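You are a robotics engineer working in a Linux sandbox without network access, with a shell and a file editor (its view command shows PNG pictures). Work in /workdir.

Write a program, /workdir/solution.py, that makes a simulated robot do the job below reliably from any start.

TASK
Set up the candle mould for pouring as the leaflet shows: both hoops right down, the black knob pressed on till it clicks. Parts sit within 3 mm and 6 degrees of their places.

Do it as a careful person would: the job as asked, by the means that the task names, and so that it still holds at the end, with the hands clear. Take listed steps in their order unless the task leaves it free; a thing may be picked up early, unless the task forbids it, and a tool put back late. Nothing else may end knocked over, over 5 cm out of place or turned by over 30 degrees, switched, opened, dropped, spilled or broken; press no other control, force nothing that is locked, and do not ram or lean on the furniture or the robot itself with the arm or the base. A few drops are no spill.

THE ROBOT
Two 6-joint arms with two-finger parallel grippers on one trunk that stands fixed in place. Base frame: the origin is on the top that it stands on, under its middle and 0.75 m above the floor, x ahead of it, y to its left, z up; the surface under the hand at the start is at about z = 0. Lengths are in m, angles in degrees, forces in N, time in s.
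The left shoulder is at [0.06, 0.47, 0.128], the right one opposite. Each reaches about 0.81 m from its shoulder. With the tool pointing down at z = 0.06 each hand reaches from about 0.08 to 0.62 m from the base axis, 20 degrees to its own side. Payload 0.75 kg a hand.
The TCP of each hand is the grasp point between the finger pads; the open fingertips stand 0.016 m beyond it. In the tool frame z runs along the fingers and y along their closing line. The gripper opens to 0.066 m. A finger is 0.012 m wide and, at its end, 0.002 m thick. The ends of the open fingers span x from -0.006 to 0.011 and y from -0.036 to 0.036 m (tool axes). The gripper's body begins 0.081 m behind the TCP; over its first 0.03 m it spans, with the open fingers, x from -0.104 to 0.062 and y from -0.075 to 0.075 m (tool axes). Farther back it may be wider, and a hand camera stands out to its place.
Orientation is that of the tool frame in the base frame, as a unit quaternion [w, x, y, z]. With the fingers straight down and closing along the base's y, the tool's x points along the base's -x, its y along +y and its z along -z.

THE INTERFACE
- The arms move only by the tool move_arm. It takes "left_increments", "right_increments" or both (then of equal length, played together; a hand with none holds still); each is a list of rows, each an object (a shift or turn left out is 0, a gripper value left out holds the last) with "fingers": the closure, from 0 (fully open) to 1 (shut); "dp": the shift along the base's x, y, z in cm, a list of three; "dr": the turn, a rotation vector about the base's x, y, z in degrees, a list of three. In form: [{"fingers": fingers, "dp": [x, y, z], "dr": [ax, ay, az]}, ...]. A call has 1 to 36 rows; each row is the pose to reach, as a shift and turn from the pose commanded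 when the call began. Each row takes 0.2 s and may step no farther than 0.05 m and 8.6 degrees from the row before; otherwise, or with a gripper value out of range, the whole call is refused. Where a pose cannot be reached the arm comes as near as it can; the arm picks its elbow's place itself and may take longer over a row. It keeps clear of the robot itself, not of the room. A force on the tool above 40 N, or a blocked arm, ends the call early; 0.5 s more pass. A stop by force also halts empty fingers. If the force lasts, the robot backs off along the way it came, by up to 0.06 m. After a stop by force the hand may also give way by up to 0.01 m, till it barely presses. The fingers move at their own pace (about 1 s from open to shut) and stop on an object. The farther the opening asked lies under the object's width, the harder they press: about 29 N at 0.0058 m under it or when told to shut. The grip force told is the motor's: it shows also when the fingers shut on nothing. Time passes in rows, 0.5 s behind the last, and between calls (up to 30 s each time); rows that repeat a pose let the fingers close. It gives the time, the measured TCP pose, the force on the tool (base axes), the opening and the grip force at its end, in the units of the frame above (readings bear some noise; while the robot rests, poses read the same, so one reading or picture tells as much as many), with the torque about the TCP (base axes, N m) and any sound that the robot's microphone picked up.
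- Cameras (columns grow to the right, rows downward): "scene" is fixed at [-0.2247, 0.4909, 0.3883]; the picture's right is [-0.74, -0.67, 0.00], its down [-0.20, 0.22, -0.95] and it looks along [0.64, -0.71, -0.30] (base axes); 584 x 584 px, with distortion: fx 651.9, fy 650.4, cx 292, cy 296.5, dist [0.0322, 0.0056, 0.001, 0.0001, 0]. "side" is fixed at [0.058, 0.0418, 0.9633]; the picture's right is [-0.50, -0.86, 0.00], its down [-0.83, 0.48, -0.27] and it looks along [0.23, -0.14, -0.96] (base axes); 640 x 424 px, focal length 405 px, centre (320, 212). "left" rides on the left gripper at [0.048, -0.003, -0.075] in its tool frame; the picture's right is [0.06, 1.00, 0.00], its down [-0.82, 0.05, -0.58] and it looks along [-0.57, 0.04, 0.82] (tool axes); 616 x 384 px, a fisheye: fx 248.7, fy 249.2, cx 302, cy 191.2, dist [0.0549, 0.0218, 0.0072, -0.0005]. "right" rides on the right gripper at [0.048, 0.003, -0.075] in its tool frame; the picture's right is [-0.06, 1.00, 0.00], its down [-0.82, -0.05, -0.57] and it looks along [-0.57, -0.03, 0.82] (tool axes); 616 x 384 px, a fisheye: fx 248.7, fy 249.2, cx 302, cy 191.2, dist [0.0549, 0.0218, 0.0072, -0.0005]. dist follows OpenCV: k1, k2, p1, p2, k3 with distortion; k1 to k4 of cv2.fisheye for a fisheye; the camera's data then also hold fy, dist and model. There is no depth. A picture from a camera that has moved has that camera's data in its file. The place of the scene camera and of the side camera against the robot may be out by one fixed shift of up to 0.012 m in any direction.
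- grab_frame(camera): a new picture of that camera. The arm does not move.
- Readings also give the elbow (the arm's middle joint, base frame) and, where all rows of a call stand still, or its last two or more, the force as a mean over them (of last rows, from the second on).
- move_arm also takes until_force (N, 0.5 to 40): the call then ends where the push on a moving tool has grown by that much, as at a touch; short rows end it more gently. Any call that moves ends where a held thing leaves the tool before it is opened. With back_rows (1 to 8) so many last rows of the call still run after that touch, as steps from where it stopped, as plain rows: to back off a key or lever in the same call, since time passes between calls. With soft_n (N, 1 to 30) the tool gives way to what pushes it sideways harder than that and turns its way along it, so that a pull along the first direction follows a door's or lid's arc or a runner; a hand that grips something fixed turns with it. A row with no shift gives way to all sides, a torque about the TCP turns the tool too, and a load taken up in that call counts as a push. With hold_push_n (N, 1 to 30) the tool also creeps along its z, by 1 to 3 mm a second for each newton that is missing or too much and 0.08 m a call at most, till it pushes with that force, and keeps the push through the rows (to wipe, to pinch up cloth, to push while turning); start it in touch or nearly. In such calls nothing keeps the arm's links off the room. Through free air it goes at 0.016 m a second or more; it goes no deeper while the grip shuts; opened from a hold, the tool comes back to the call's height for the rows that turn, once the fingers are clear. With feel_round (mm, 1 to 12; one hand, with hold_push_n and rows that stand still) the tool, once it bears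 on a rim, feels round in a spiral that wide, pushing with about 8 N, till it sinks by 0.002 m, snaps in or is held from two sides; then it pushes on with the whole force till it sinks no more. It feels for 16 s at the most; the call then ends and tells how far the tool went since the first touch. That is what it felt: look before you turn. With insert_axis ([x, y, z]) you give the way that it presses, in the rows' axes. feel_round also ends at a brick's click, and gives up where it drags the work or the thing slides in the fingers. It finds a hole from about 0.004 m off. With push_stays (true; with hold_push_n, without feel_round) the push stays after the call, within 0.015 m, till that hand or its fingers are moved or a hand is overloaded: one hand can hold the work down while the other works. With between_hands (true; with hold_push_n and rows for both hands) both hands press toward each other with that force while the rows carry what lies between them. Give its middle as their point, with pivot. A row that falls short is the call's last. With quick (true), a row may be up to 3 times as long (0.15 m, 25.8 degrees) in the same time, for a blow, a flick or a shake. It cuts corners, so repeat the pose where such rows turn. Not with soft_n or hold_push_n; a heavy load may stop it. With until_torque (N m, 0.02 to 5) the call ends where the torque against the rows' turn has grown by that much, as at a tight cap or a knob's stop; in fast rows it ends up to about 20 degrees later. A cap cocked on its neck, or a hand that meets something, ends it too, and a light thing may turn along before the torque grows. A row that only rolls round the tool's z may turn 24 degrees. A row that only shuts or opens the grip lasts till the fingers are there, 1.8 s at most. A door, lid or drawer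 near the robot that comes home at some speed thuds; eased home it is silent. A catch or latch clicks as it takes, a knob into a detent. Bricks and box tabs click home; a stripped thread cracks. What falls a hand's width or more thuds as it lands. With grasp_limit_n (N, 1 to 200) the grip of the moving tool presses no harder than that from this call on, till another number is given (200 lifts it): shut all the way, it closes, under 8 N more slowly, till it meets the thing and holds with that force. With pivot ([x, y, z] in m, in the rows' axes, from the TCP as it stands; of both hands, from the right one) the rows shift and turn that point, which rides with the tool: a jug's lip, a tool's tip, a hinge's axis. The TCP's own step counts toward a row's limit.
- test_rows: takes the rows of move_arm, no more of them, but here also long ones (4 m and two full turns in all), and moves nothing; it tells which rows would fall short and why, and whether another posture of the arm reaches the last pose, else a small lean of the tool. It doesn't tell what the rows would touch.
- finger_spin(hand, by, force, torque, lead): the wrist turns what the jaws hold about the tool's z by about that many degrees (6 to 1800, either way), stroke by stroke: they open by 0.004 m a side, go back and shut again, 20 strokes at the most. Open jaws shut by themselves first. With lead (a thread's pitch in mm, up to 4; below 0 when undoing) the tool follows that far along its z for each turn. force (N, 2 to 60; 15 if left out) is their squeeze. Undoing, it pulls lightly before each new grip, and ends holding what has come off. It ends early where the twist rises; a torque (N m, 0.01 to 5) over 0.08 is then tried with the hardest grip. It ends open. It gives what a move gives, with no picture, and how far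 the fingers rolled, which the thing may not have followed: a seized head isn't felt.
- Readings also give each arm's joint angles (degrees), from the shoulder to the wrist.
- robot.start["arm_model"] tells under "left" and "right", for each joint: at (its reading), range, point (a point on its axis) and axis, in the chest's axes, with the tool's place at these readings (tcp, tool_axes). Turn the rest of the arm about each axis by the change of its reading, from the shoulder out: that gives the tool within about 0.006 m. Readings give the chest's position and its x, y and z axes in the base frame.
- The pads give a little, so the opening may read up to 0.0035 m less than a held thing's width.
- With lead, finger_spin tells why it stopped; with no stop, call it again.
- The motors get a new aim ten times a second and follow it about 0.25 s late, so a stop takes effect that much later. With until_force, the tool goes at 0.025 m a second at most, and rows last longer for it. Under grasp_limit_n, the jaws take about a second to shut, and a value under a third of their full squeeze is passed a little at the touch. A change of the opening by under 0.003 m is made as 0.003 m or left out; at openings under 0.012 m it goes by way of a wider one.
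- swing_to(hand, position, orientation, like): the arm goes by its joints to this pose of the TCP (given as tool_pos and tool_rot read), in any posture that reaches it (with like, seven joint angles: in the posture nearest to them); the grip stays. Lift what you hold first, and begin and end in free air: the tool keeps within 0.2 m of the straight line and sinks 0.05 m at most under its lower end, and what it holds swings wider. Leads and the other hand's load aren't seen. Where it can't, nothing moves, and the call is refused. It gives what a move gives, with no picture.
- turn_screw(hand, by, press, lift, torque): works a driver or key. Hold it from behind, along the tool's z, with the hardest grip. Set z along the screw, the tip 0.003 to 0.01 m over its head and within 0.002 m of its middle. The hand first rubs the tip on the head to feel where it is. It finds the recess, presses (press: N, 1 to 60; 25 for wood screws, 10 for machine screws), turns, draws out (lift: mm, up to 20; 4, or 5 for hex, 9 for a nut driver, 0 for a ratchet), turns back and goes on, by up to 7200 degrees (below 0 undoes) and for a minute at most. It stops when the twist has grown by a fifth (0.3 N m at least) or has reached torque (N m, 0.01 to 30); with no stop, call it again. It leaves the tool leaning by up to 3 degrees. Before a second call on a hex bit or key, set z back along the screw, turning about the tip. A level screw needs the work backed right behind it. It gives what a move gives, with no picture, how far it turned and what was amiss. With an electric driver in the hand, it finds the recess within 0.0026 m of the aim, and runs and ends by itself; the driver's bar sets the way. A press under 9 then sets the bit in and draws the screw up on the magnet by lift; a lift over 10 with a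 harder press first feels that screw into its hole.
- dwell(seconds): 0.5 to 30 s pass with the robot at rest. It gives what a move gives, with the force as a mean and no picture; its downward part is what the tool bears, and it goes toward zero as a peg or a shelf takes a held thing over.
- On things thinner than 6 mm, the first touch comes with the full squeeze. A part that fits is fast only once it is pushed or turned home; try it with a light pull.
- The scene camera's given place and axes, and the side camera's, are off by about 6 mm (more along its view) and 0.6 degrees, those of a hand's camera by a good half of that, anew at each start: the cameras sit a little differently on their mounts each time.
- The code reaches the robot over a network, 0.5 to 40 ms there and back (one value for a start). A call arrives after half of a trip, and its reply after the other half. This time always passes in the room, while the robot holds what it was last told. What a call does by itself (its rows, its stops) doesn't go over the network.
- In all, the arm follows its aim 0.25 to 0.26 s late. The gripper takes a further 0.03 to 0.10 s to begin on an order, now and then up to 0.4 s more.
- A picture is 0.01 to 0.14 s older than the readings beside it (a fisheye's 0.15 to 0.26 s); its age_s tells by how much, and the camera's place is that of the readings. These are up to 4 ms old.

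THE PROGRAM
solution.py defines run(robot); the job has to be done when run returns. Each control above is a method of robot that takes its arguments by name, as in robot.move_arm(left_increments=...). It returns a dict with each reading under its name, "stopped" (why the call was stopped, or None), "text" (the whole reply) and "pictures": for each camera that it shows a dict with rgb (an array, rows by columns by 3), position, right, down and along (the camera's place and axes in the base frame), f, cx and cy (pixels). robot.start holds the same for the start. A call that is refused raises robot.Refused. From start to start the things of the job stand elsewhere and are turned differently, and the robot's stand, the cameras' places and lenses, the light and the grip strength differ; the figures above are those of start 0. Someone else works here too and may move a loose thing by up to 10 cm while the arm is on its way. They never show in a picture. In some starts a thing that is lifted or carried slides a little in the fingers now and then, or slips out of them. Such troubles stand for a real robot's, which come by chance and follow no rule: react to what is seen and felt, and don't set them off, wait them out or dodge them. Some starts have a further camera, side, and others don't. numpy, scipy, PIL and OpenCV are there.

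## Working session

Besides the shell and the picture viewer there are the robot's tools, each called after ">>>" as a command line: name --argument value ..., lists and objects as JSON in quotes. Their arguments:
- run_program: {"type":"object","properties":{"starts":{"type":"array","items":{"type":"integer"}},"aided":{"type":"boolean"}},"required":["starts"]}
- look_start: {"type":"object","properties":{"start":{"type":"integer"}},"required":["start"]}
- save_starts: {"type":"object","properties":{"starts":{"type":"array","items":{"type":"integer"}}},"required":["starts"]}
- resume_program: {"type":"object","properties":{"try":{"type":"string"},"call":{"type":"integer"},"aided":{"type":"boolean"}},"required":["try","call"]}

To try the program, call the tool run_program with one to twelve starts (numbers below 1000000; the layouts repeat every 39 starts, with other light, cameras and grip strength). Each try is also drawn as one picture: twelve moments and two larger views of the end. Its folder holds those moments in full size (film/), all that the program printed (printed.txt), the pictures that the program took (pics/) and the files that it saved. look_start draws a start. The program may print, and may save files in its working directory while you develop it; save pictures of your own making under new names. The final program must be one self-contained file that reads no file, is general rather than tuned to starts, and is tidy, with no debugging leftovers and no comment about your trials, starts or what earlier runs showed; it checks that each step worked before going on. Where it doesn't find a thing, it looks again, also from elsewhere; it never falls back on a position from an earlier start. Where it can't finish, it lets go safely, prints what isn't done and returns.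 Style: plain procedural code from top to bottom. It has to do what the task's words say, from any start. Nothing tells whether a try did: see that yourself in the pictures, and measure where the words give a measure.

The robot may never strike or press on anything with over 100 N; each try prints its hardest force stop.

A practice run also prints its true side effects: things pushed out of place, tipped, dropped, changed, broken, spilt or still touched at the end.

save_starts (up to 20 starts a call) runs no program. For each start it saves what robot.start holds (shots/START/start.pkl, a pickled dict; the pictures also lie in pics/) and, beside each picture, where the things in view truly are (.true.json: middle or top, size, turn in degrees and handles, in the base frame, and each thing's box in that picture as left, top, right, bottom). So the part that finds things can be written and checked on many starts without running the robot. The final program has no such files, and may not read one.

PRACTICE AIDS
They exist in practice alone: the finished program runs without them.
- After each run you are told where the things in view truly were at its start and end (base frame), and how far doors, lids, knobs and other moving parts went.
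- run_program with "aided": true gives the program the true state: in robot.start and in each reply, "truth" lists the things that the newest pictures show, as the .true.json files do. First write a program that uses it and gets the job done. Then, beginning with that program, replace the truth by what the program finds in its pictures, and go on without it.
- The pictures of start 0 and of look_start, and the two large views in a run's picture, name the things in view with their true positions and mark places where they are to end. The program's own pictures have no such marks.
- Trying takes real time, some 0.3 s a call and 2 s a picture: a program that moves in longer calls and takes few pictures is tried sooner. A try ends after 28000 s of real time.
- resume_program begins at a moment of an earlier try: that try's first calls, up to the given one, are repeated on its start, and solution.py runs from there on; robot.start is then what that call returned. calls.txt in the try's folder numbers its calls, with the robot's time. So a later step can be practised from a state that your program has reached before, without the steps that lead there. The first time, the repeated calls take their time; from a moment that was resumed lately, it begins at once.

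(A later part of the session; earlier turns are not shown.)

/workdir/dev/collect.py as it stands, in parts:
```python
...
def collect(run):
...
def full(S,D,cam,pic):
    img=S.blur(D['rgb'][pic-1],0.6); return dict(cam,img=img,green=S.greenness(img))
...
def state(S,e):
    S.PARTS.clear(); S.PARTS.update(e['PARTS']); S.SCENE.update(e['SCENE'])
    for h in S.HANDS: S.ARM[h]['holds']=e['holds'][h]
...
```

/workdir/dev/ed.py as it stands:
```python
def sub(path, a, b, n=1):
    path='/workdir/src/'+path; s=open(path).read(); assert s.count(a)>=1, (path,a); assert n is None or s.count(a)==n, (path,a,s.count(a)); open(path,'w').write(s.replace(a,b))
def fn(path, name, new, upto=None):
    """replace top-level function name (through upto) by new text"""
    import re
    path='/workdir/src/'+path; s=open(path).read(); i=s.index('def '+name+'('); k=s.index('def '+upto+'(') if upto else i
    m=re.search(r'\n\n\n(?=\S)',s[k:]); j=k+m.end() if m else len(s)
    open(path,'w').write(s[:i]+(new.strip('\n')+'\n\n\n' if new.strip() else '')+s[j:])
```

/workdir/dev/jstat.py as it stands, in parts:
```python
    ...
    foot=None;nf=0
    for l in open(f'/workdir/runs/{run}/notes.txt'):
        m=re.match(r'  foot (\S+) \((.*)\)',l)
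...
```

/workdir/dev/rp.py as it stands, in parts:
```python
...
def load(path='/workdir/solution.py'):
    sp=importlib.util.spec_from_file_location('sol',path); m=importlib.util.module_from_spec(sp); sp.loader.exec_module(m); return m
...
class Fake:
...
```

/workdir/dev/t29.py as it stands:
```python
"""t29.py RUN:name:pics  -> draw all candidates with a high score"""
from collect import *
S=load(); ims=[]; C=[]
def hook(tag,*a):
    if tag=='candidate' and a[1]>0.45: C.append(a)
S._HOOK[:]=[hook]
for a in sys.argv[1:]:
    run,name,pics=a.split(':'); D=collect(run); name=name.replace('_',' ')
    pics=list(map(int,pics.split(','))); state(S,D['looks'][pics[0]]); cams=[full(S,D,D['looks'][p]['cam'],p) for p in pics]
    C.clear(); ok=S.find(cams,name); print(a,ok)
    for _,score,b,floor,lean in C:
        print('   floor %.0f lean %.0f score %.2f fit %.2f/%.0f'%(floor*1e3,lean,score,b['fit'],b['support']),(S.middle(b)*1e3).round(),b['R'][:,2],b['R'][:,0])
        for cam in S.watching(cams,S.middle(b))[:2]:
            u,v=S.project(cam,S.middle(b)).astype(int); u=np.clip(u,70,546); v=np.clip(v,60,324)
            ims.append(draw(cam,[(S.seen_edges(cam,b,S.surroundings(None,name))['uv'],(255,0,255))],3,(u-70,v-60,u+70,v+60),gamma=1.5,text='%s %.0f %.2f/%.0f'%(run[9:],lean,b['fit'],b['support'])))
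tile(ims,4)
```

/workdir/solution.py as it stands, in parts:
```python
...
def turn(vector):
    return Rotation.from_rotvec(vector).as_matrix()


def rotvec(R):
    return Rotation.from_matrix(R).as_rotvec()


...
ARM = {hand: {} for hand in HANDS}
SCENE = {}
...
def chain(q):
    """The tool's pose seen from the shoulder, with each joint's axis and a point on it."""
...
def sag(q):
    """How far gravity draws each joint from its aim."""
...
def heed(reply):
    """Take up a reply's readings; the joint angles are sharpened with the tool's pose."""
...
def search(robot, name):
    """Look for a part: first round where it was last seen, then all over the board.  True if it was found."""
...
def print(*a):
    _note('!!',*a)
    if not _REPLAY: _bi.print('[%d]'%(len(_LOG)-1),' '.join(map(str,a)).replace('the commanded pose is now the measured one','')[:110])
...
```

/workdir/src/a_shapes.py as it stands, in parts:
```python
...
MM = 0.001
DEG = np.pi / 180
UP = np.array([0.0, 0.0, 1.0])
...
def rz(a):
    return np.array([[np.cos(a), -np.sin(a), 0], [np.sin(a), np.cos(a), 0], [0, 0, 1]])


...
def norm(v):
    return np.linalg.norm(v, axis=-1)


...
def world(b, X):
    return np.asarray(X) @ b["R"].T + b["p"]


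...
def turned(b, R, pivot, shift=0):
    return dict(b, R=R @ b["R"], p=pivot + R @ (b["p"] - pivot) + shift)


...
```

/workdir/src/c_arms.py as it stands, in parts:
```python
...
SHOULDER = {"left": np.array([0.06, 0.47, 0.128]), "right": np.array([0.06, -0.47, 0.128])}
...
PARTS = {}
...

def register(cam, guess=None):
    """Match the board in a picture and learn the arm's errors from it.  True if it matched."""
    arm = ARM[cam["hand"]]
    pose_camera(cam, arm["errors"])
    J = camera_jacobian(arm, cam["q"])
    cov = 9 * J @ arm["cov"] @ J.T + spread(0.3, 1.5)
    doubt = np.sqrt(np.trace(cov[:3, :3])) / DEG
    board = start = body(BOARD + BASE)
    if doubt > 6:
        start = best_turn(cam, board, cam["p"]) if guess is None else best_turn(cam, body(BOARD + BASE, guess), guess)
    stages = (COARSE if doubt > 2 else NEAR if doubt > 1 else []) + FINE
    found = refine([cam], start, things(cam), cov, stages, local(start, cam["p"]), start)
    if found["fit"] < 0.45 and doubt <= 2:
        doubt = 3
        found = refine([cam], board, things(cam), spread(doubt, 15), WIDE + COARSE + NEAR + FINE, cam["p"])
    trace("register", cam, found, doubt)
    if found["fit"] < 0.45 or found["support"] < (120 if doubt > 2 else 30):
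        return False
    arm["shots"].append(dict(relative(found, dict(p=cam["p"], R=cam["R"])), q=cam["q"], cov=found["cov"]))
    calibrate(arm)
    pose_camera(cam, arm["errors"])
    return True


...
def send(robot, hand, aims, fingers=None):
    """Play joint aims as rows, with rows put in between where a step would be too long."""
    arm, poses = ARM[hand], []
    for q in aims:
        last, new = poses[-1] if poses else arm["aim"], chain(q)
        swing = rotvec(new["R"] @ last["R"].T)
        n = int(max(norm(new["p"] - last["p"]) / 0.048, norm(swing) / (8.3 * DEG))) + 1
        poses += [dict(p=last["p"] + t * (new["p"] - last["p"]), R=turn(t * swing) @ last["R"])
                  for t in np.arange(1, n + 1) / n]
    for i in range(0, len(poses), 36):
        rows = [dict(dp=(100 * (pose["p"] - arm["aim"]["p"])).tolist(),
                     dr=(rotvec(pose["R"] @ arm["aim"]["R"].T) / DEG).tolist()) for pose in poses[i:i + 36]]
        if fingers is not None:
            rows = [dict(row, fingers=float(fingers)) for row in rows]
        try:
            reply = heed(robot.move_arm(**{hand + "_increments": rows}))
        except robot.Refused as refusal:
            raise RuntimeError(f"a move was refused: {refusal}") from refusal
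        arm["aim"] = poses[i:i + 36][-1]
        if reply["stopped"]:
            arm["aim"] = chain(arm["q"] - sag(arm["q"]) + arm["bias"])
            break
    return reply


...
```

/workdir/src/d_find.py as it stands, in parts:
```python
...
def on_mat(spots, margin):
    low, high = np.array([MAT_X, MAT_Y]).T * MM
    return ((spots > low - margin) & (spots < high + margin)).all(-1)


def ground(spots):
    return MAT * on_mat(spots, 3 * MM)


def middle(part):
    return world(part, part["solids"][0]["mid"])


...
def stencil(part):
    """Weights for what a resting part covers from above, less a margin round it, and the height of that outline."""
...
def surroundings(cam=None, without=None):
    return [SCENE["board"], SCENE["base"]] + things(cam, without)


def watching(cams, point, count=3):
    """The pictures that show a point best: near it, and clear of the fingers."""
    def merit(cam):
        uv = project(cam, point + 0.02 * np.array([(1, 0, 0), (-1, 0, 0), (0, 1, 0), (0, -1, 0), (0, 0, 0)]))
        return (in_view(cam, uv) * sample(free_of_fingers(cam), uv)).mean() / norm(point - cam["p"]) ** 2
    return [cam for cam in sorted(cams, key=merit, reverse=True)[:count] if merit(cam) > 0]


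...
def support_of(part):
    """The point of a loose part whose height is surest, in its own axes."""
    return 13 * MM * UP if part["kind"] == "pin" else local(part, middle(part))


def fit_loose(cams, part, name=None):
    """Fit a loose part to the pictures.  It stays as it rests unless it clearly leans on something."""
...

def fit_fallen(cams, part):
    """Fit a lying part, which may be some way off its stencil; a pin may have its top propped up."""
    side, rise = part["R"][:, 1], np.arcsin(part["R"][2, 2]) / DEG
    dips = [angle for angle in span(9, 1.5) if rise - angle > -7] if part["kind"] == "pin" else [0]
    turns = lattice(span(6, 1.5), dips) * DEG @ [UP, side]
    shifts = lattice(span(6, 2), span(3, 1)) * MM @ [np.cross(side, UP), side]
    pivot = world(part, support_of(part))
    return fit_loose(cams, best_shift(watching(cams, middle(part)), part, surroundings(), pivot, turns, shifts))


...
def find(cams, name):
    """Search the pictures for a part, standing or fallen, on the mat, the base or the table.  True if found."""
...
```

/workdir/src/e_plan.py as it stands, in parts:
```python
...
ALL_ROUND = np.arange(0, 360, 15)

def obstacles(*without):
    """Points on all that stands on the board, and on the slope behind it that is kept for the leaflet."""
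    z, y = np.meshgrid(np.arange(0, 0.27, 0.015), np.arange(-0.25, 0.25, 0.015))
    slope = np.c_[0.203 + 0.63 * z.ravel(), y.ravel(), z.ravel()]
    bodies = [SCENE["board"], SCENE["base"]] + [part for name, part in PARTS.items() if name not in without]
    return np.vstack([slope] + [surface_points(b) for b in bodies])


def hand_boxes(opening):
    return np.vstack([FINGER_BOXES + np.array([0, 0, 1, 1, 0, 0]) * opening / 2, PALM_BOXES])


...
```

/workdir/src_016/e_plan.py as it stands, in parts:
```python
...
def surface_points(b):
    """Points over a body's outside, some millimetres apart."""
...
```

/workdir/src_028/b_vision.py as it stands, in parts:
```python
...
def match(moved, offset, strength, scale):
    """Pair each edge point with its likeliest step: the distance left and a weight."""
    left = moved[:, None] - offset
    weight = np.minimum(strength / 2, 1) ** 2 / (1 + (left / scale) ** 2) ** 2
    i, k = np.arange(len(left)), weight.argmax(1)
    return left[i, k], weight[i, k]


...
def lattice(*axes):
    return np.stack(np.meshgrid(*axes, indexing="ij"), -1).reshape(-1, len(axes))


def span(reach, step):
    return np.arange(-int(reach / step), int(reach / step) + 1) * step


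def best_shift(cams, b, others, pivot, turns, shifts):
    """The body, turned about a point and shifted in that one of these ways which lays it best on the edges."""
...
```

```bash
cd /workdir/dev; cat > t33.py <<'E'
from rp import *
import re
from scipy.spatial.transform import Rotation
for run,a,b in (('030_start196',77,100),('027_start164',95,103)):
  S=load(f'/workdir/runs/{run}/solution.py'); L=Fake(run).L
  S.SCENE['heard']=''
  def meas(r):
    S.heed(r); q=S.ARM['right']['q']; return S.chain(q-S.sag(q))
  A=B=None
  for i in range(a,b):
    n,k,r=L[i]
    if n!='move_arm' or 'right_increments' not in k: continue
    m=meas(r)
    if A is None: A=B=m; continue
    f=re.search(r'as far as the arm can: row (\d+).*short by (.*)\)',r['text']); rows=k['right_increments']; row=rows[int(f.group(1))-1] if f else rows[-1]
    ap=lambda P:dict(p=P['p']+np.array(row['dp'])/100,R=S.turn(np.array(row['dr'])*S.DEG)@P['R'])
    A=ap(A); B=m if f else ap(B)
    d=lambda P:((P['p']-m['p'])*1e3,S.rotvec(P['R']@m['R'].T)/S.DEG)
    print(i,len(rows),f and f.groups(),'A',*d(A),'B',*d(B))
E
python3 t33.py
```

```text
79 28 ('20', '0.006 m and 4.0 degrees') A [-5.75  8.09 -2.38] [-1.4  -2.04  4.13] B [0. 0. 0.] [0. 0. 0.]
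80 22 ('13', '0.007 m and 0.0 degrees') A [ -5.55   3.76 -13.16] [-2.23 -2.02  4.06] B [0. 0. 0.] [0. 0. 0.]
82 36 None A [ -2.36   1.81 -13.09] [-2.29 -1.71  3.39] B [ 3.2  -1.95  0.07] [-0.03  0.15 -0.73]
83 17 None A [-5.08  6.61 -8.04] [-1.28 -1.34  3.96] B [0.48 2.85 5.12] [ 0.89  0.53 -0.2 ]
84 36 None A [ -2.46   3.84 -10.43] [-1.75 -1.66  3.41] B [3.09 0.08 2.73] [ 0.5   0.13 -0.74]
85 15 None A [-4.25  5.85 -8.56] [-1.35 -1.46  4.18] B [1.3  2.08 4.61] [0.82 0.39 0.02]
86 36 None A [-2.15  4.01 -9.61] [-1.7  -1.63  3.3 ] B [3.4  0.25 3.55] [ 0.55  0.15 -0.85]
87 15 None A [-4.75  6.68 -8.2 ] [-1.24 -1.43  4.11] B [0.81 2.91 4.97] [ 0.94  0.42 -0.06]
88 9 None A [ -7.21   8.17 -11.26] [-1.68 -1.82  4.25] B [-1.65  4.41  1.91] [ 0.6  -0.11  0.08]
89 22 ('2', '0.02 m and 1.0 degrees') A [-7.98  6.27  8.19] [-1.69 -1.06  3.26] B [0. 0. 0.] [0. 0. 0.]
91 20 ('1', '0.018 m and 6.0 degrees') A [-14.63  13.05  24.84] [-3.87 -4.07  8.61] B [0. 0. 0.] [0. 0. 0.]
93 24 ('1', '0.036 m and 6.0 degrees') A [-29.45  11.66  57.45] [-5.69 -9.91  7.93] B [0. 0. 0.] [0. 0. 0.]
95 26 ('1', '0.025 m and 7.0 degrees') A [-40.36  21.59  78.83] [ -7.72 -12.92  14.64] B [0. 0. 0.] [0. 0. 0.]
96 36 ('1', '0.039 m and 3.0 degrees') A [-44.26  17.88 118.97] [ -7.23 -15.01  12.55] B [0. 0. 0.] [0. 0. 0.]
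97 13 None A [-44.62  18.87 117.88] [ -6.75 -15.12  12.27] B [-0.36  0.99 -1.09] [ 0.23  0.07 -0.19]
99 36 ('2', '0.015 m and 1.0 degrees') A [-47.16  18.43 132.49] [ -8.52 -16.19  10.38] B [0. 0. 0.] [0. 0. 0.]
96 4 None A [-0.54  0.39  3.9 ] [-0.16 -0.22  0.09] B [-0.54  0.39  3.9 ] [-0.16 -0.22  0.09]
97 13 ('5', '0.013 m and 0.0 degrees') A [-13.81   8.74   3.1 ] [-0.42 -0.29  0.45] B [0. 0. 0.] [0. 0. 0.]
98 36 None A [-10.85   4.55  11.58] [0.37 0.11 0.11] B [ 2.96 -4.19  8.48] [ 0.   -0.35 -0.23]
99 26 None A [-11.22   7.48   6.91] [-0.24 -0.05  0.11] B [ 2.59 -1.26  3.8 ] [-0.09 -0.62 -0.22]
101 5 None A [-12.08   5.59  -0.27] [-0.64  0.74 -0.18] B [ 1.73 -3.14 -3.37] [-0.48  0.16 -0.52]
102 8 None A [-13.03   6.25   1.87] [-0.38  0.63  0.05] B [ 0.78 -2.49 -1.23] [-0.21  0.07 -0.28]
```

```bash
cd /workdir; python3 - <<'E'
import sys; sys.path.insert(0,'dev')
from ed import *
sub('c_arms.py','''        arm["aim"] = poses[i:i + 36][-1]
        if reply["stopped"]:''','''        arm["aim"] = poses[i:i + 36][-1]
        if "out of reach" in reply["text"]:
            reply = dict(reply, stopped="a row fell short")
        if reply["stopped"]:''')
fn('e_plan.py','obstacles','''
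def obstacles(*without):
    """Points on all that stands on the board, on the slope behind it that is kept for the leaflet, and on the trunk."""
    y, z = lattice(span(0.25, 0.015), np.arange(0, 0.27, 0.015)).T
    slope = np.c_[0.203 + 0.63 * z, y, z]
    angle, z = lattice(ALL_ROUND[::2] * DEG, np.arange(0, 0.45, 0.015)).T
    rings = np.c_[np.cos(angle), np.sin(angle)] * np.where(z < 0.12, 0.06, 0.03)[:, None]
    trunk = np.c_[ARM["right"]["errors"][6:8] - SHOULDER["right"][:2] + rings, z]
    bodies = [SCENE["board"], SCENE["base"]] + [part for name, part in PARTS.items() if name not in without]
    return np.vstack([slope, trunk] + [surface_points(b) for b in bodies])
''')
fn('d_find.py','fit_fallen','''
def settled(half):
    """A lying half as it comes to rest where it is; across the mat's edge, that is aslant."""
    centre, tips = world(half, np.array([13, 0, 46]) * MM), turn(lattice(span(12, 1.5), span(12, 1.5), [0]) * DEG)
    points = (surface_points(half) - centre) @ tips.transpose(0, 2, 1) + centre
    lifts = (ground(points[..., :2]) - points[..., 2]).max(1)
    return turned(half, tips[lifts.argmin()], centre, lifts.min() * UP)


def fit_fallen(cams, part):
    """Fit a lying part, which may be some way off its stencil.  A pin may be propped up and a half may have rolled."""
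    side, rise = part["R"][:, 1], np.arcsin(part["R"][2, 2]) / DEG
    dips = [angle for angle in span(9, 1.5) if rise - angle > -7] if part["kind"] == "pin" else [0]
    rolls = span(24, 24) if part["kind"] == "half" and part["R"][2, 0] < 0 else [0]
    if part["kind"] == "half" and not on_mat(middle(part)[:2], -0.05):
        part = settled(part)
    turns = lattice(span(6, 1.5), dips, span(8, 8) if len(rolls) > 1 else [0]) * DEG @ [UP, side, part["R"][:, 2]]
    shifts = lattice(span(6, 2), span(4, 1)) * MM @ [np.cross(side, UP), side]
    cams, pivot = watching(cams, middle(part)), world(part, support_of(part))
    guesses = [dict(part, R=part["R"] @ rz(roll * DEG)) for roll in rolls]
    fits = [fit_loose(cams, best_shift(cams, guess, surroundings(), pivot, turns, shifts)) for guess in guesses]
    return max(fits, key=lambda fit: fit["support"] * fit["fit"])
''')
E
./build.sh; cd dev; sed -i 's/a\[1\]>0.45/a[1]>0.45 and a[2]["fit"]>0.3/' t29.py; time python3 t29.py 030_start191:first_half:31,32 030_start163:first_half:19,20,21 030_start189:first_half:19,20,21 030_start196:first_half:23,24
```

```text
030_start191:first_half:31,32 True
   floor 9 lean 90 score 0.87 fit 0.66/250 [ 142. -236.   32.] [-0.39  0.92  0.  ] [-0.17 -0.07 -0.98]
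   floor 9 lean 90 score 0.87 fit 0.48/182 [ 142. -236.   32.] [ 0.39 -0.92 -0.01] [-0.2  -0.08 -0.98]
   floor 9 lean -90 score 0.89 fit 0.42/98 [ 147. -234.    9.] [-0.4   0.92  0.01] [0.25 0.1  0.96]
   floor 9 lean -90 score 0.89 fit 0.35/86 [ 147. -234.    9.] [ 0.41 -0.91  0.  ] [0.11 0.05 0.99]
030_start163:first_half:19,20,21 False
030_start189:first_half:19,20,21 True
   floor 9 lean 90 score 0.66 fit 0.50/230 [-173.  159.   30.] [-0.76 -0.62 -0.17] [ 0.14  0.1  -0.98]
030_start196:first_half:23,24 True
   floor 9 lean 90 score 0.82 fit 0.71/280 [-165.   97.   30.] [-0.74  0.65 -0.18] [ 0.36  0.15 -0.92]
   floor 9 lean 90 score 0.82 fit 0.52/205 [-165.   97.   28.] [ 0.74 -0.65  0.18] [ 0.36  0.15 -0.92]
   floor 9 lean -90 score 0.82 fit 0.38/103 [-162.   95.   13.] [-0.75  0.66 -0.09] [0.12 0.26 0.96]
   floor 25 lean 0 score 0.56 fit 0.33/35 [28. -8. 75.] [0.03 0.   1.  ] [-0.19 -0.98  0.01]
real	0m36.294s
user	0m36.075s
sys	0m0.398s
```

View /workdir/pics/m.png

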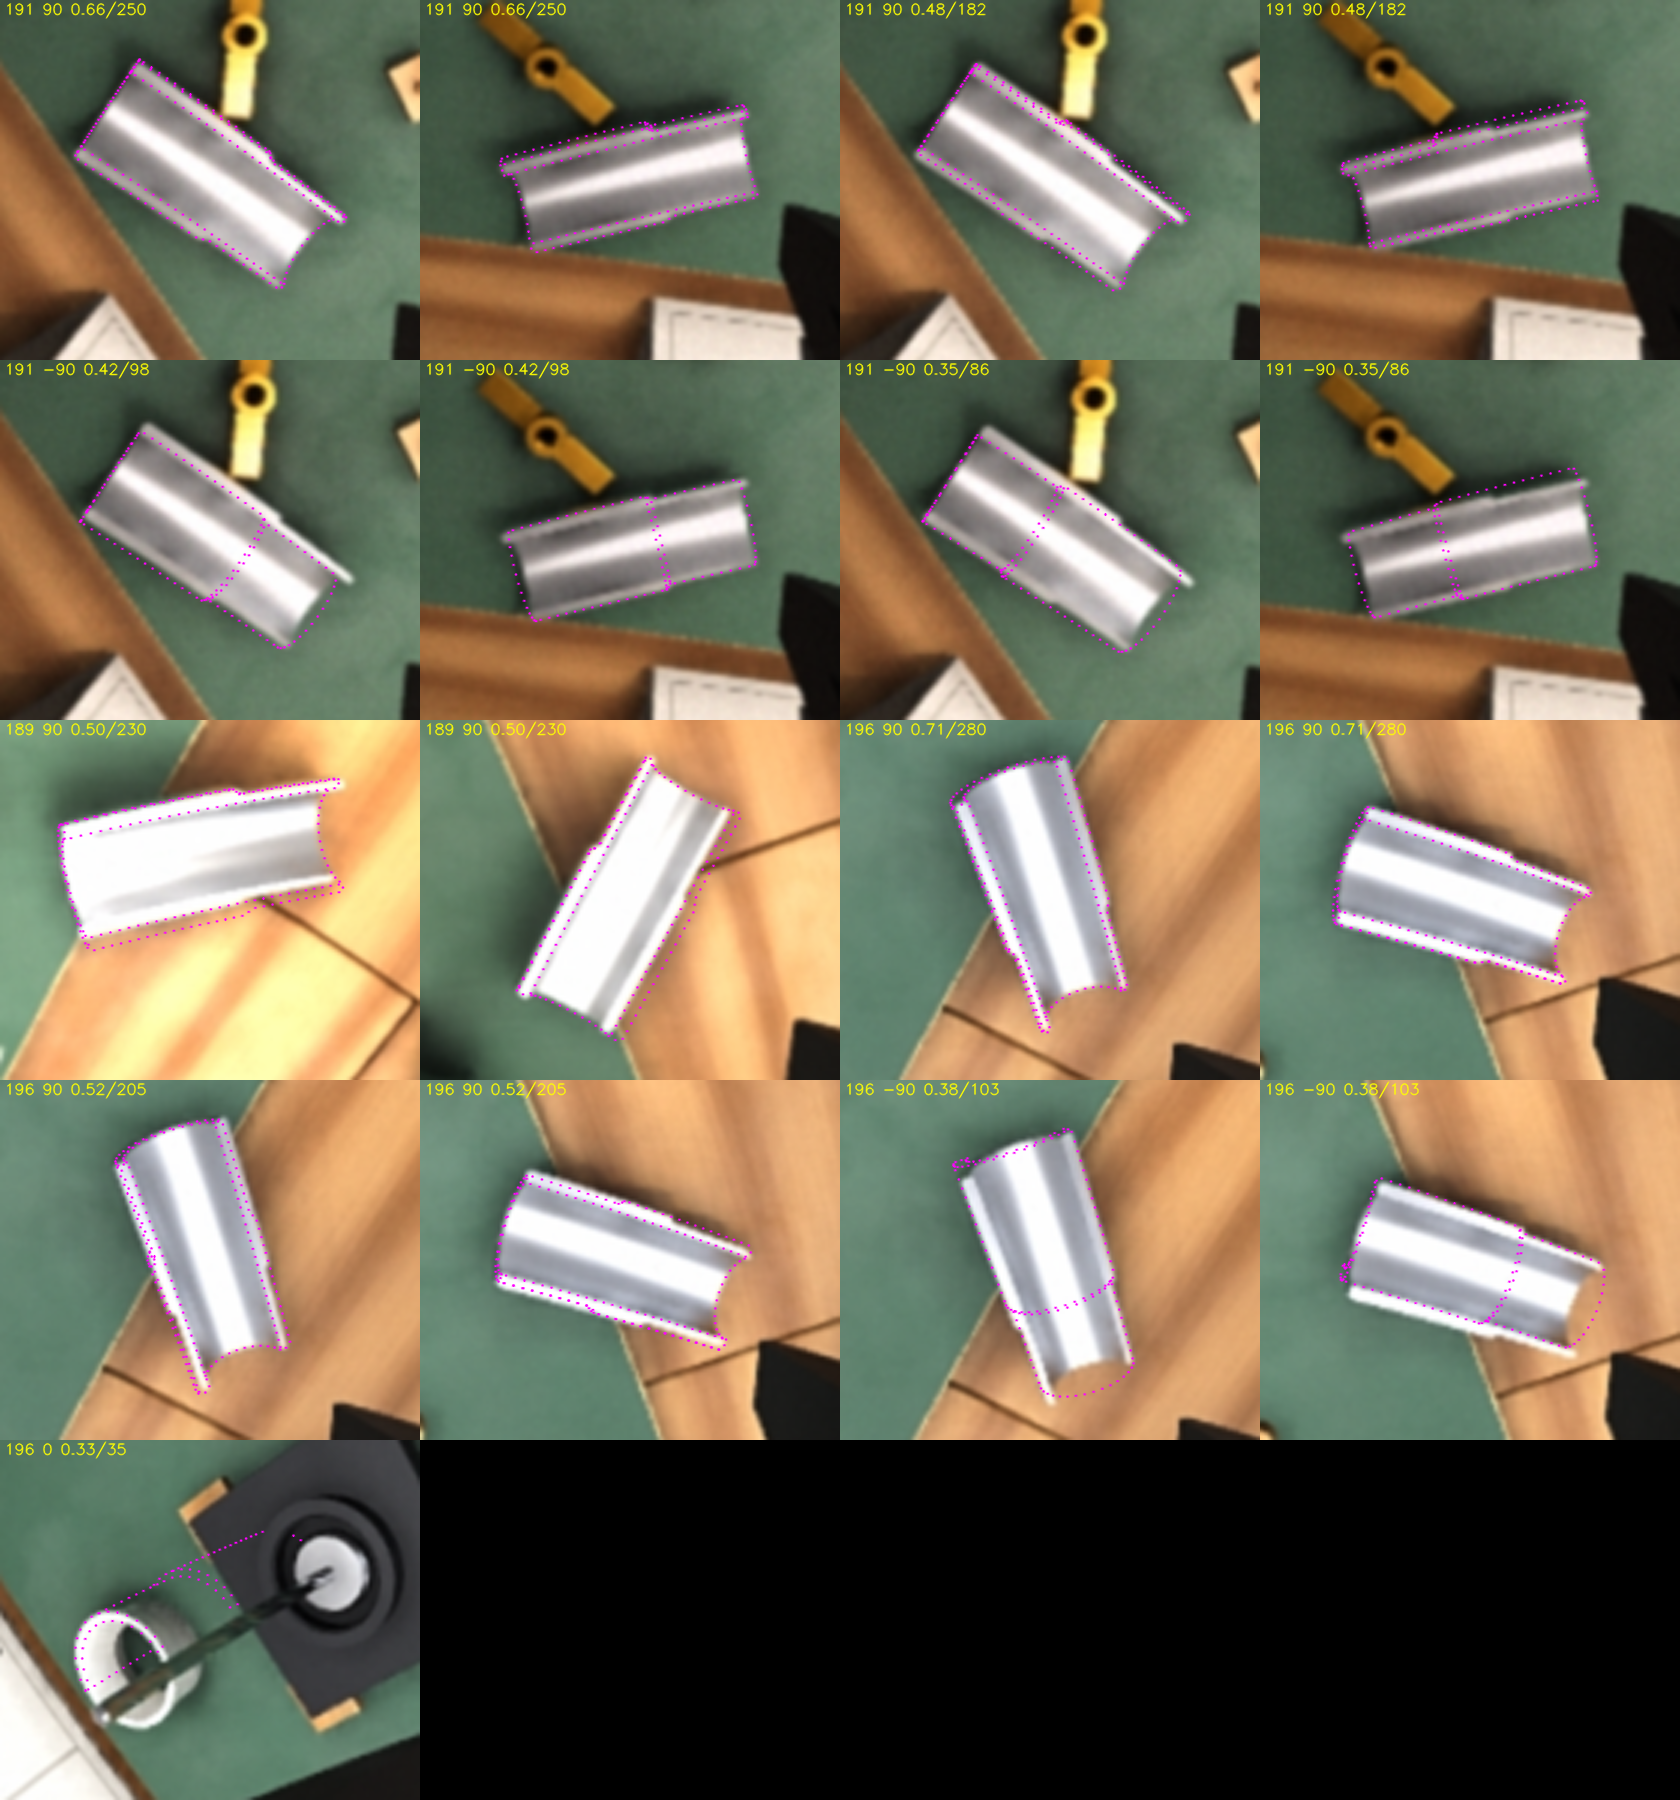

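```bash
cd /workdir/dev; sed -i 's/a\[1\]>0.45 and a\[2\]\["fit"\]>0.3/a[1]>0.45 and a[4]!=0 and a[2]["fit"]>float(os.environ.get("F",.3))/' t29.py; F=0.1 python3 t29.py 030_start163:first_half:19,20,21; grep -a "half" ../runs/030_start163/printed.txt | tail -3
```

```text
030_start163:first_half:19,20,21 False
   floor 9 lean 90 score 0.45 fit 0.17/86 [-164.   -8.   30.] [ 0.96 -0.22  0.14] [ 0.24  0.5  -0.83]
   floor 9 lean 90 score 0.45 fit 0.19/95 [-166.   -7.   30.] [-0.96  0.23 -0.18] [ 0.28  0.57 -0.77]
   floor 9 lean -90 score 0.48 fit 0.14/50 [-154.   -7.    8.] [ 0.97 -0.2   0.16] [-0.16  0.    0.99]
   floor 9 lean -90 score 0.48 fit 0.16/46 [-156.   -8.    5.] [-0.98  0.13 -0.13] [-0.08  0.31  0.95]
   floor 0 lean 90 score 0.71 fit 0.25/139 [-178.   -5.   28.] [-0.96  0.23 -0.13] [ 0.24  0.59 -0.77]
   floor 0 lean 90 score 0.71 fit 0.25/132 [-178.   -6.   27.] [ 0.97 -0.24  0.09] [ 0.18  0.41 -0.89]
   floor 0 lean -90 score 0.73 fit 0.26/93 [-175.   -4.    6.] [-0.98  0.18 -0.11] [-0.12 -0.07  0.99]
   floor 0 lean -90 score 0.73 fit 0.29/111 [-174.   -3.    3.] [ 0.97 -0.21  0.12] [-0.11  0.05  0.99]
[134] first half: it isn't on the mould
[166] first half: it is nowhere to be seen
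[167] Not done: first half, second half, large hoop, small hoop, collar, bar, knob
```

View /workdir/pics/m.png

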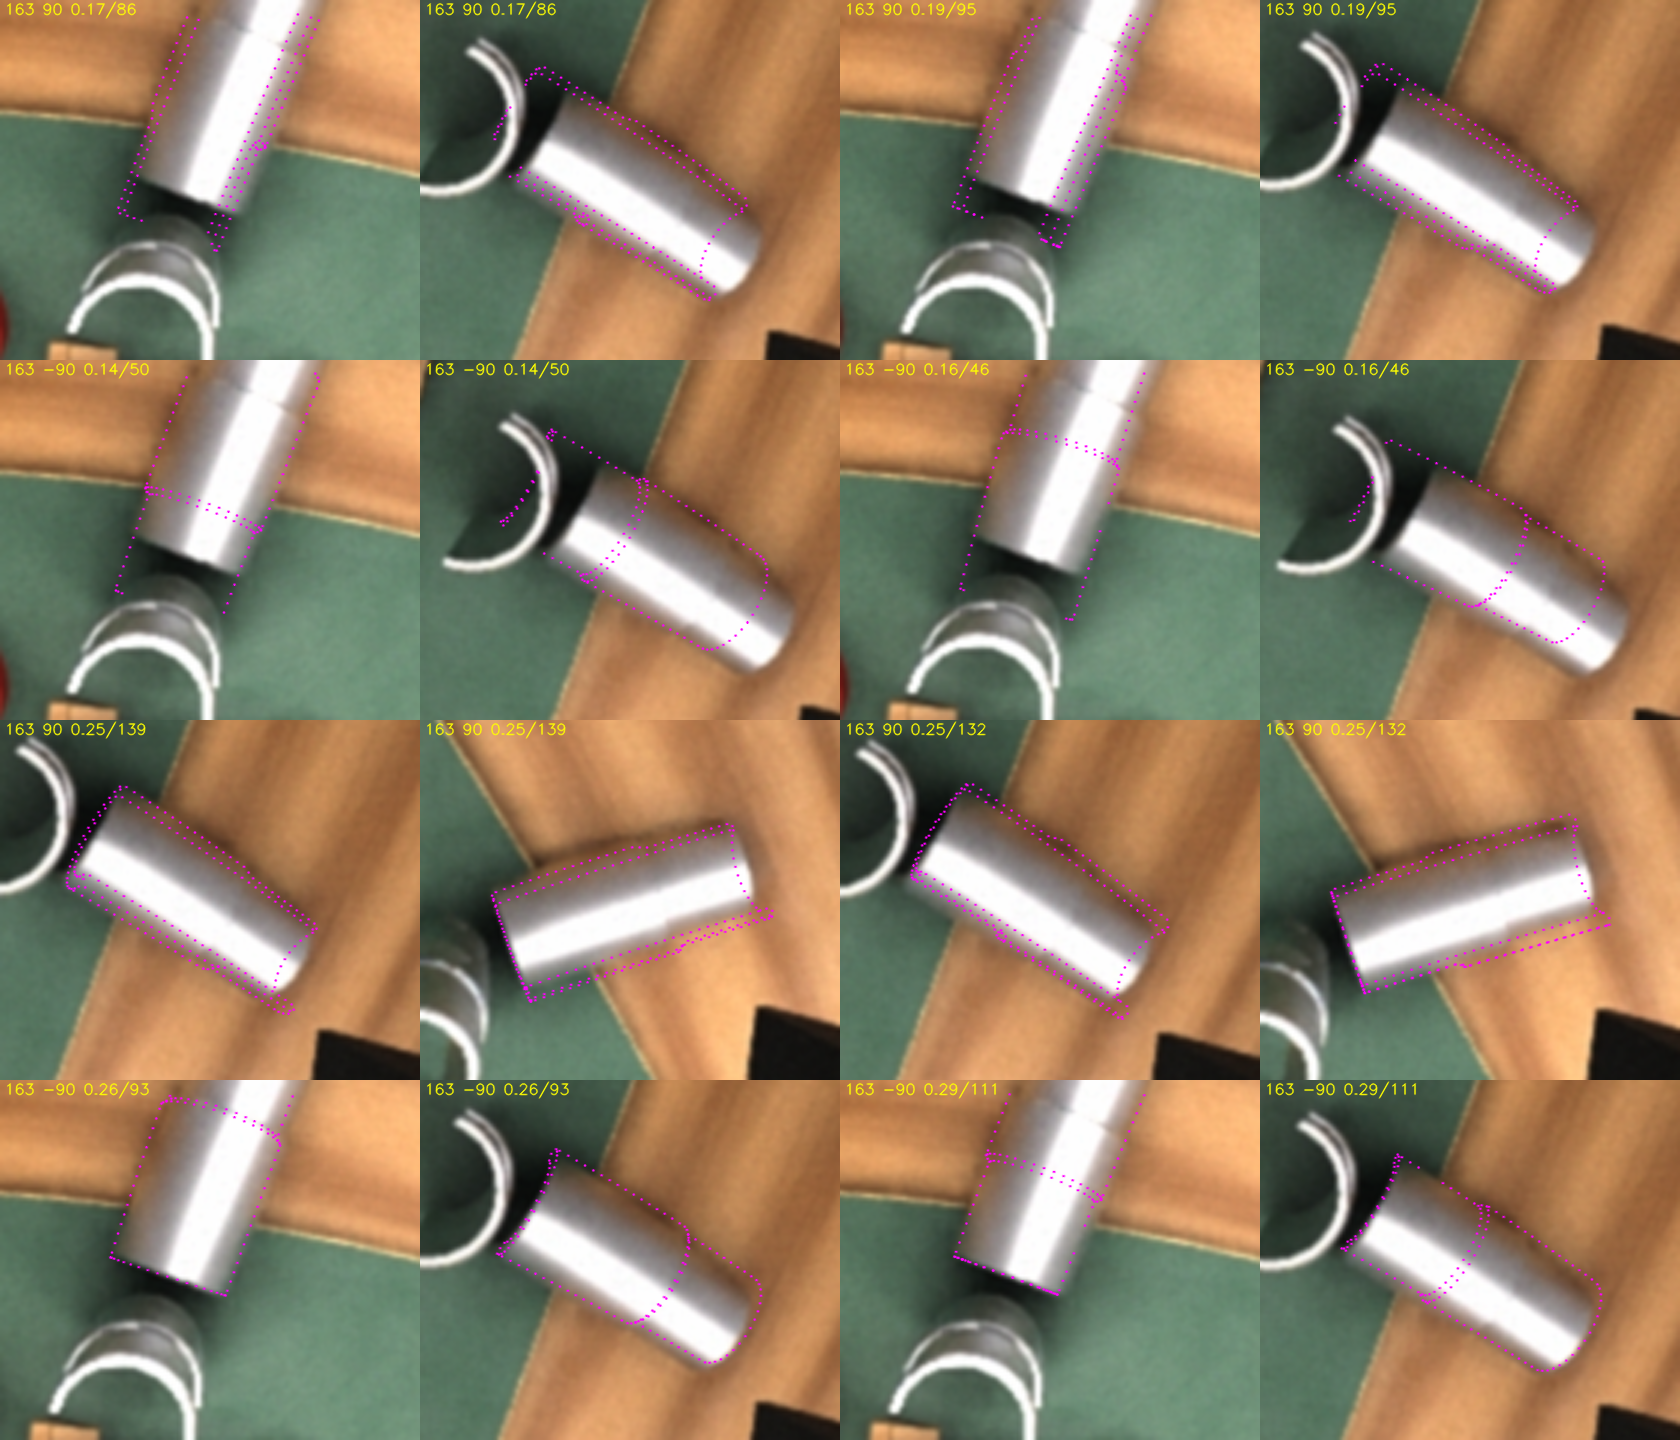

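```bash
cd /workdir/runs; grep -A2 -E "take (first|second) half [0-9.]+ (left|right) tilt ([5-9][0-9]|1[0-9][0-9])" 02[6-9]*/notes.txt 030*/notes.txt | grep -v "^--" | grep -E "take|fit" | sed 's/notes.txt.//' | cut -c1-140 | awk '/take/{z=$NF; gsub(/\)/,"",z); keep=(z+0<18)} keep' | head -70; ls */cams.pkl | tr '\n' ' '
```

```text
030_start193/  take first half 7.51 right tilt 65 open 60 pinch (10.5 0.0 50.0) (-133.0 135.2 9.0)
030_start193/  fit pic28 first half 0.11/29 (-131.7 134.4 9.8) moved (1.3 -0.8 0.8) (-0.5 -0.3 0.2)
030_start193/  take first half 8.58 left tilt 85 open 57 pinch (10.5 0.0 74.0) (-130.2 136.4 9.1)
030_start193/  fit pic31 first half 0.18/25 (-132.6 136.0 8.0) moved (-2.4 -0.4 -1.1) (-0.8 1.2 4.1)
030_start193/  fit pic32 first half 0.08/24 (-133.1 135.0 8.4) moved (-0.5 -1.0 0.4) (-0.5 -0.1 -0.1)
030_start193/  take first half 8.58 left tilt 85 open 57 pinch (10.5 0.0 74.0) (-130.2 136.4 9.2)
030_start193/  fit pic35 first half 0.43/56 (-125.9 129.0 9.8) moved (4.4 -7.3 0.6) (11.6 10.5 -3.0)
030_start193/  fit pic36 first half 0.22/62 (-126.6 129.3 9.5) moved (-0.7 0.2 -0.3) (1.7 1.8 -0.4)
030_start196/  take first half 7.72 right tilt 65 open 57 pinch (10.5 0.0 74.0) (-121.5 66.9 9.1)
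030_start196/  fit pic37 first half 0.50/40 (-120.9 69.2 8.7) moved (0.6 2.4 -0.3) (-2.9 2.9 1.1)
030_start197/  take first half 7.78 right tilt 65 open 60 pinch (10.5 0.0 50.0) (-121.8 -17.3 13.3)
030_start197/  fit pic21 first half 0.12/30 (-122.0 -17.8 10.3) moved (-0.2 -0.5 -3.1) (-0.1 0.5 -1.0)
030_start197/  take first half 7.45 right tilt 65 open 60 pinch (10.5 0.0 50.0) (-123.5 -17.2 9.3)
030_start197/  fit pic25 first half 0.10/25 (-123.2 -18.0 9.1) moved (0.3 -0.7 -0.2) (-0.3 0.1 1.0)
015_start1/cams.pkl 015_start23/cams.pkl 015_start5/cams.pkl 015_start6/cams.pkl 016_start42/cams.pkl 016_start43/cams.pkl 016_start45/cams.pkl 016_start46/cams.pkl 016_start48/cams.pkl 016_start49/cams.pkl 016_start55/cams.pkl 016_start57/cams.pkl 016_start67/cams.pkl 016_start77/cams.pkl 017_start14/cams.pkl 017_start22/cams.pkl 017_start32/cams.pkl 017_start37/cams.pkl 017_start38/cams.pkl 017_start45/cams.pkl 017_start48/cams.pkl 017_start49/cams.pkl 017_start8/cams.pkl 018_start22/cams.pkl 018_start32/cams.pkl 018_start37/cams.pkl 018_start38/cams.pkl 018_start45/cams.pkl 019_start14/cams.pkl 019_start38/cams.pkl 019_start40/cams.pkl 019_start41/cams.pkl 019_start44/cams.pkl 019_start47/cams.pkl 019_start50/cams.pkl 019_start51/cams.pkl 019_start52/cams.pkl 019_start53/cams.pkl 019_start61/cams.pkl 019_start71/cams.pkl 020_start40/cams.pkl 020_start54/cams.pkl 020_start56/cams.pkl 020_start58/cams.pkl 020_start59/cams.pkl 020_start60/cams.pkl 020_start61/cams.pkl 020_start62/cams.pkl 020_start63/cams.pkl 020_start64/cams.pkl 020_start65/cams.pkl 020_start66/cams.pkl 022_start105/cams.pkl 022_start106/cams.pkl 022_start107/cams.pkl 022_start108/cams.pkl 022_start81/cams.pkl 022_start85/cams.pkl 022_start87/cams.pkl 022_start88/cams.pkl 022_start89/cams.pkl 022_start90/cams.pkl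 022_start91/cams.pkl 022_start97/cams.pkl 025_start128/cams.pkl 025_start131/cams.pkl 025_start139/cams.pkl 025_start141/cams.pkl 025_start142/cams.pkl 025_start143/cams.pkl 025_start149/cams.pkl 025_start150/cams.pkl 025_start152/cams.pkl 025_start153/cams.pkl 025_start154/cams.pkl 026_start160/cams.pkl 027_start157/cams.pkl 027_start164/cams.pkl 030_start163/cams.pkl 030_start189/cams.pkl 030_start191/cams.pkl 030_start196/cams.pkl 
```

```bash
cd /workdir/dev; R=$(cd ../runs; for d in 027_* 029_* 030_*; do [ -f $d/notes.txt ] && [ ! -f $d/cams.pkl ] && grep -qE "take (first|second) half [0-9.inf]+ (left|right) tilt ([5-9][0-9]|1[0-9][0-9])" $d/notes.txt && echo $d; done); echo $R; (OMP_NUM_THREADS=1 timeout 2400 python3 collect.py $R > /tmp/collect.txt 2>&1; echo done >> /tmp/collect.txt) & sleep 570; cat /tmp/collect.txt; ls ../runs/0{27,29,30}*/cams.pkl | wc -l
```

```text
027_start160 027_start161 027_start163 027_start166 029_start157 029_start176 029_start182 029_start183 029_start187 029_start188 030_start190 030_start193 030_start194 030_start197
19
```

```bash
sleep 200; cat /tmp/collect.txt; cd /workdir/dev; cat > t34.py <<'E'
"""re-run find on the search pictures that preceded a lying-half take; print candidates near the best, and hover fits for the flipped reading"""
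from collect import *
import re,glob
S=load(); C=[]
S._HOOK[:]=[lambda tag,*a: C.append(a) if tag=='candidate' else None]
def flip(p): return S.turned(p,S.turn(np.pi*p['R'][:,0]),S.middle(p))
for run in sys.argv[1:]:
    D=collect(run); N=open(f'/workdir/runs/{run}/notes.txt').read().split('\n'); done=0
    for i,l in enumerate(N):
        m=re.match(r'  take (\w+ half) \S+ \w+ tilt (\d+)',l)
        if not m or int(m.group(2))<50: continue
        heads=[re.match(r'== .*pic (\d+)',x) for x in N[:i] if x.startswith('==')]
        a,b=int(heads[-2].group(1)),int(heads[-1].group(1)); name=m.group(1)
        if b-a<2 or not N[i-2].startswith(('==','  register')) or done>0: continue
        done+=1; pics=[p for p in range(a+1,b+1) if p in D['looks']]
        state(S,D['looks'][pics[0]]); cams=[full(S,D,D['looks'][p]['cam'],p) for p in pics]
        C.clear(); ok=S.find(cams,name); 
        if not ok: print(run,pics,'NOT FOUND'); continue
        part=S.PARTS[name]
        near=sorted([c for c in C if S.norm(S.middle(c[2])-S.middle(part))<0.04],key=lambda c:-c[2]['fit']*c[2]['support'])[:4]
        s=' | '.join('%.0f s%.2f %.2f/%.0f'%(c[4],c[1],c[2]['fit'],c[2]['support']) for c in near)
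        h=''
        for p in (b+1,b+2):
            if p in D['looks']:
                cam=full(S,D,D['looks'][p]['cam'],p); x=S.fit_loose([cam],part,name); y=S.fit_loose([cam],flip(x),name); h+=' [%.2f/%.0f v %.2f/%.0f]'%(x['fit'],x['support'],y['fit'],y['support'])
        print(run[:3]+run[9:],len(pics),(S.middle(part)*1e3).round(),'roll %.0f'%(np.arcsin(part['R'][2,1])/S.DEG),s,h,flush=True)
E
ls ../runs/0{27,29,30}*/cams.pkl | wc -l
```

```text
['027_start160', '027_start161', '027_start163', '027_start166', '029_start157', '029_start176', '029_start182', '029_start183', '029_start187', '029_start188', '030_start190', '030_start193', '030_start194', '030_start197']
done
20
```

```bash
cd /workdir/dev; export OMP_NUM_THREADS=1; python3 t34.py 026_start160 027_start157 027_start164 027_start160 027_start161 027_start163 027_start166 029_start157 029_start176 > /tmp/a.txt 2>&1 & python3 t34.py 029_start182 029_start183 029_start187 029_start188 030_start190 030_start193 030_start194 030_start197 030_start191 030_start196 > /tmp/b.txt 2>&1; wait; cat /tmp/a.txt /tmp/b.txt
```

```text
027164 2 [ -92. -141.   32.] roll 10 90 s0.79 0.78/194 | 90 s0.79 0.51/127 | -90 s0.81 0.32/50 | -90 s0.81 0.33/48  [0.69/216 v 0.51/161] [0.76/338 v 0.56/248]
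027160 2 [-171.  -47.   30.] roll -16 90 s0.76 0.66/249 | 90 s0.76 0.41/145 | -90 s0.71 0.24/66 | -90 s0.71 0.23/61  [0.71/216 v 0.50/150] [0.67/303 v 0.44/197]
027161 2 [  6. 140.  32.] roll -9 90 s0.87 0.59/218 | 90 s0.87 0.49/186 | -90 s0.84 0.28/73 | -90 s0.84 0.23/59  [0.75/247 v 0.57/189] [0.68/313 v 0.52/242]
027163 2 [-45. -79.  32.] roll 10 90 s0.84 0.69/238 | 90 s0.84 0.46/159 | -90 s0.84 0.32/69 | 90 s0.47 0.23/94  [0.73/250 v 0.52/180] [0.75/344 v 0.50/239]
027166 2 [ -25. -129.   32.] roll 10 90 s0.88 0.72/188 | 90 s0.88 0.48/130 | -90 s0.87 0.42/74 | -90 s0.87 0.27/49  [0.65/206 v 0.48/152] [0.61/293 v 0.46/218]
029157 2 [-134.    4.   32.] roll 11 90 s0.87 0.65/241 | 90 s0.87 0.49/185 | -90 s0.86 0.40/93 | -90 s0.86 0.30/77  [0.67/201 v 0.53/156] [0.68/322 v 0.52/248]
029176 2 [-62. 124.  32.] roll -12 90 s0.84 0.70/222 | 90 s0.84 0.50/160 | -90 s0.80 0.33/70 | -90 s0.80 0.27/64  [0.72/234 v 0.54/177] [0.74/378 v 0.53/268]
029182 2 [-173.   -7.   30.] roll 9 90 s0.77 0.57/217 | 90 s0.77 0.39/153 | -90 s0.73 0.26/69 | -90 s0.73 0.20/55  [0.67/208 v 0.53/166] [0.70/333 v 0.51/237]
029183 2 [-62. -85.  32.] roll 10 90 s0.87 0.79/242 | 90 s0.87 0.50/152 | 90 s0.45 0.34/127 | -90 s0.86 0.39/84  [0.62/122 v 0.49/97] [0.66/278 v 0.51/214]
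029187 2 [-86. -60.  32.] roll -12 90 s0.87 0.67/183 | 90 s0.87 0.51/138 | -90 s0.89 0.38/69 | -90 s0.89 0.41/62  [0.67/139 v 0.52/103] [0.20/85 v 0.39/162]
029188 2 [-74.  19.  32.] roll -11 90 s0.76 0.69/251 | 90 s0.76 0.49/170 | 90 s0.55 0.45/169 | 90 s0.55 0.43/167  [0.75/234 v 0.55/173] [0.73/339 v 0.52/240]
030190 2 [-121.   29.   32.] roll 9 90 s0.86 0.53/192 | 90 s0.86 0.47/173 | -90 s0.83 0.39/95 | -90 s0.83 0.27/71  [0.63/209 v 0.52/165] [0.64/341 v 0.49/261]
030193 2 [-168.   95.   30.] roll 19 90 s0.71 0.67/264 | 90 s0.71 0.45/177 | -90 s0.68 0.44/108 | -90 s0.68 0.31/81  [0.70/245 v 0.52/180] [0.59/117 v 0.54/107]
030194 2 [-90.  71.  32.] roll 9 90 s0.86 0.66/225 | 90 s0.86 0.49/182 | -90 s0.84 0.21/55 | -90 s0.84 0.22/49  [0.60/134 v 0.48/105] [0.76/330 v 0.58/245]
030197 2 [-171.  -45.   30.] roll 16 90 s0.73 0.65/244 | 90 s0.73 0.43/167 | -90 s0.70 0.43/105 | -90 s0.70 0.28/70  [0.70/251 v 0.52/183] [0.58/104 v 0.54/95]
030191 2 [-63. -49.  46.] roll 14 90 s0.82 0.80/282 | 90 s0.73 0.68/234 | 90 s0.82 0.51/169 | 90 s0.73 0.42/152  [0.74/112 v 0.54/95] [0.72/368 v 0.53/273]
030196 2 [-144.   28.   32.] roll 11 90 s0.87 0.64/234 | 90 s0.87 0.50/184 | -90 s0.88 0.41/94 | -90 s0.88 0.32/79  [0.67/225 v 0.53/175] [0.69/325 v 0.51/237]
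```

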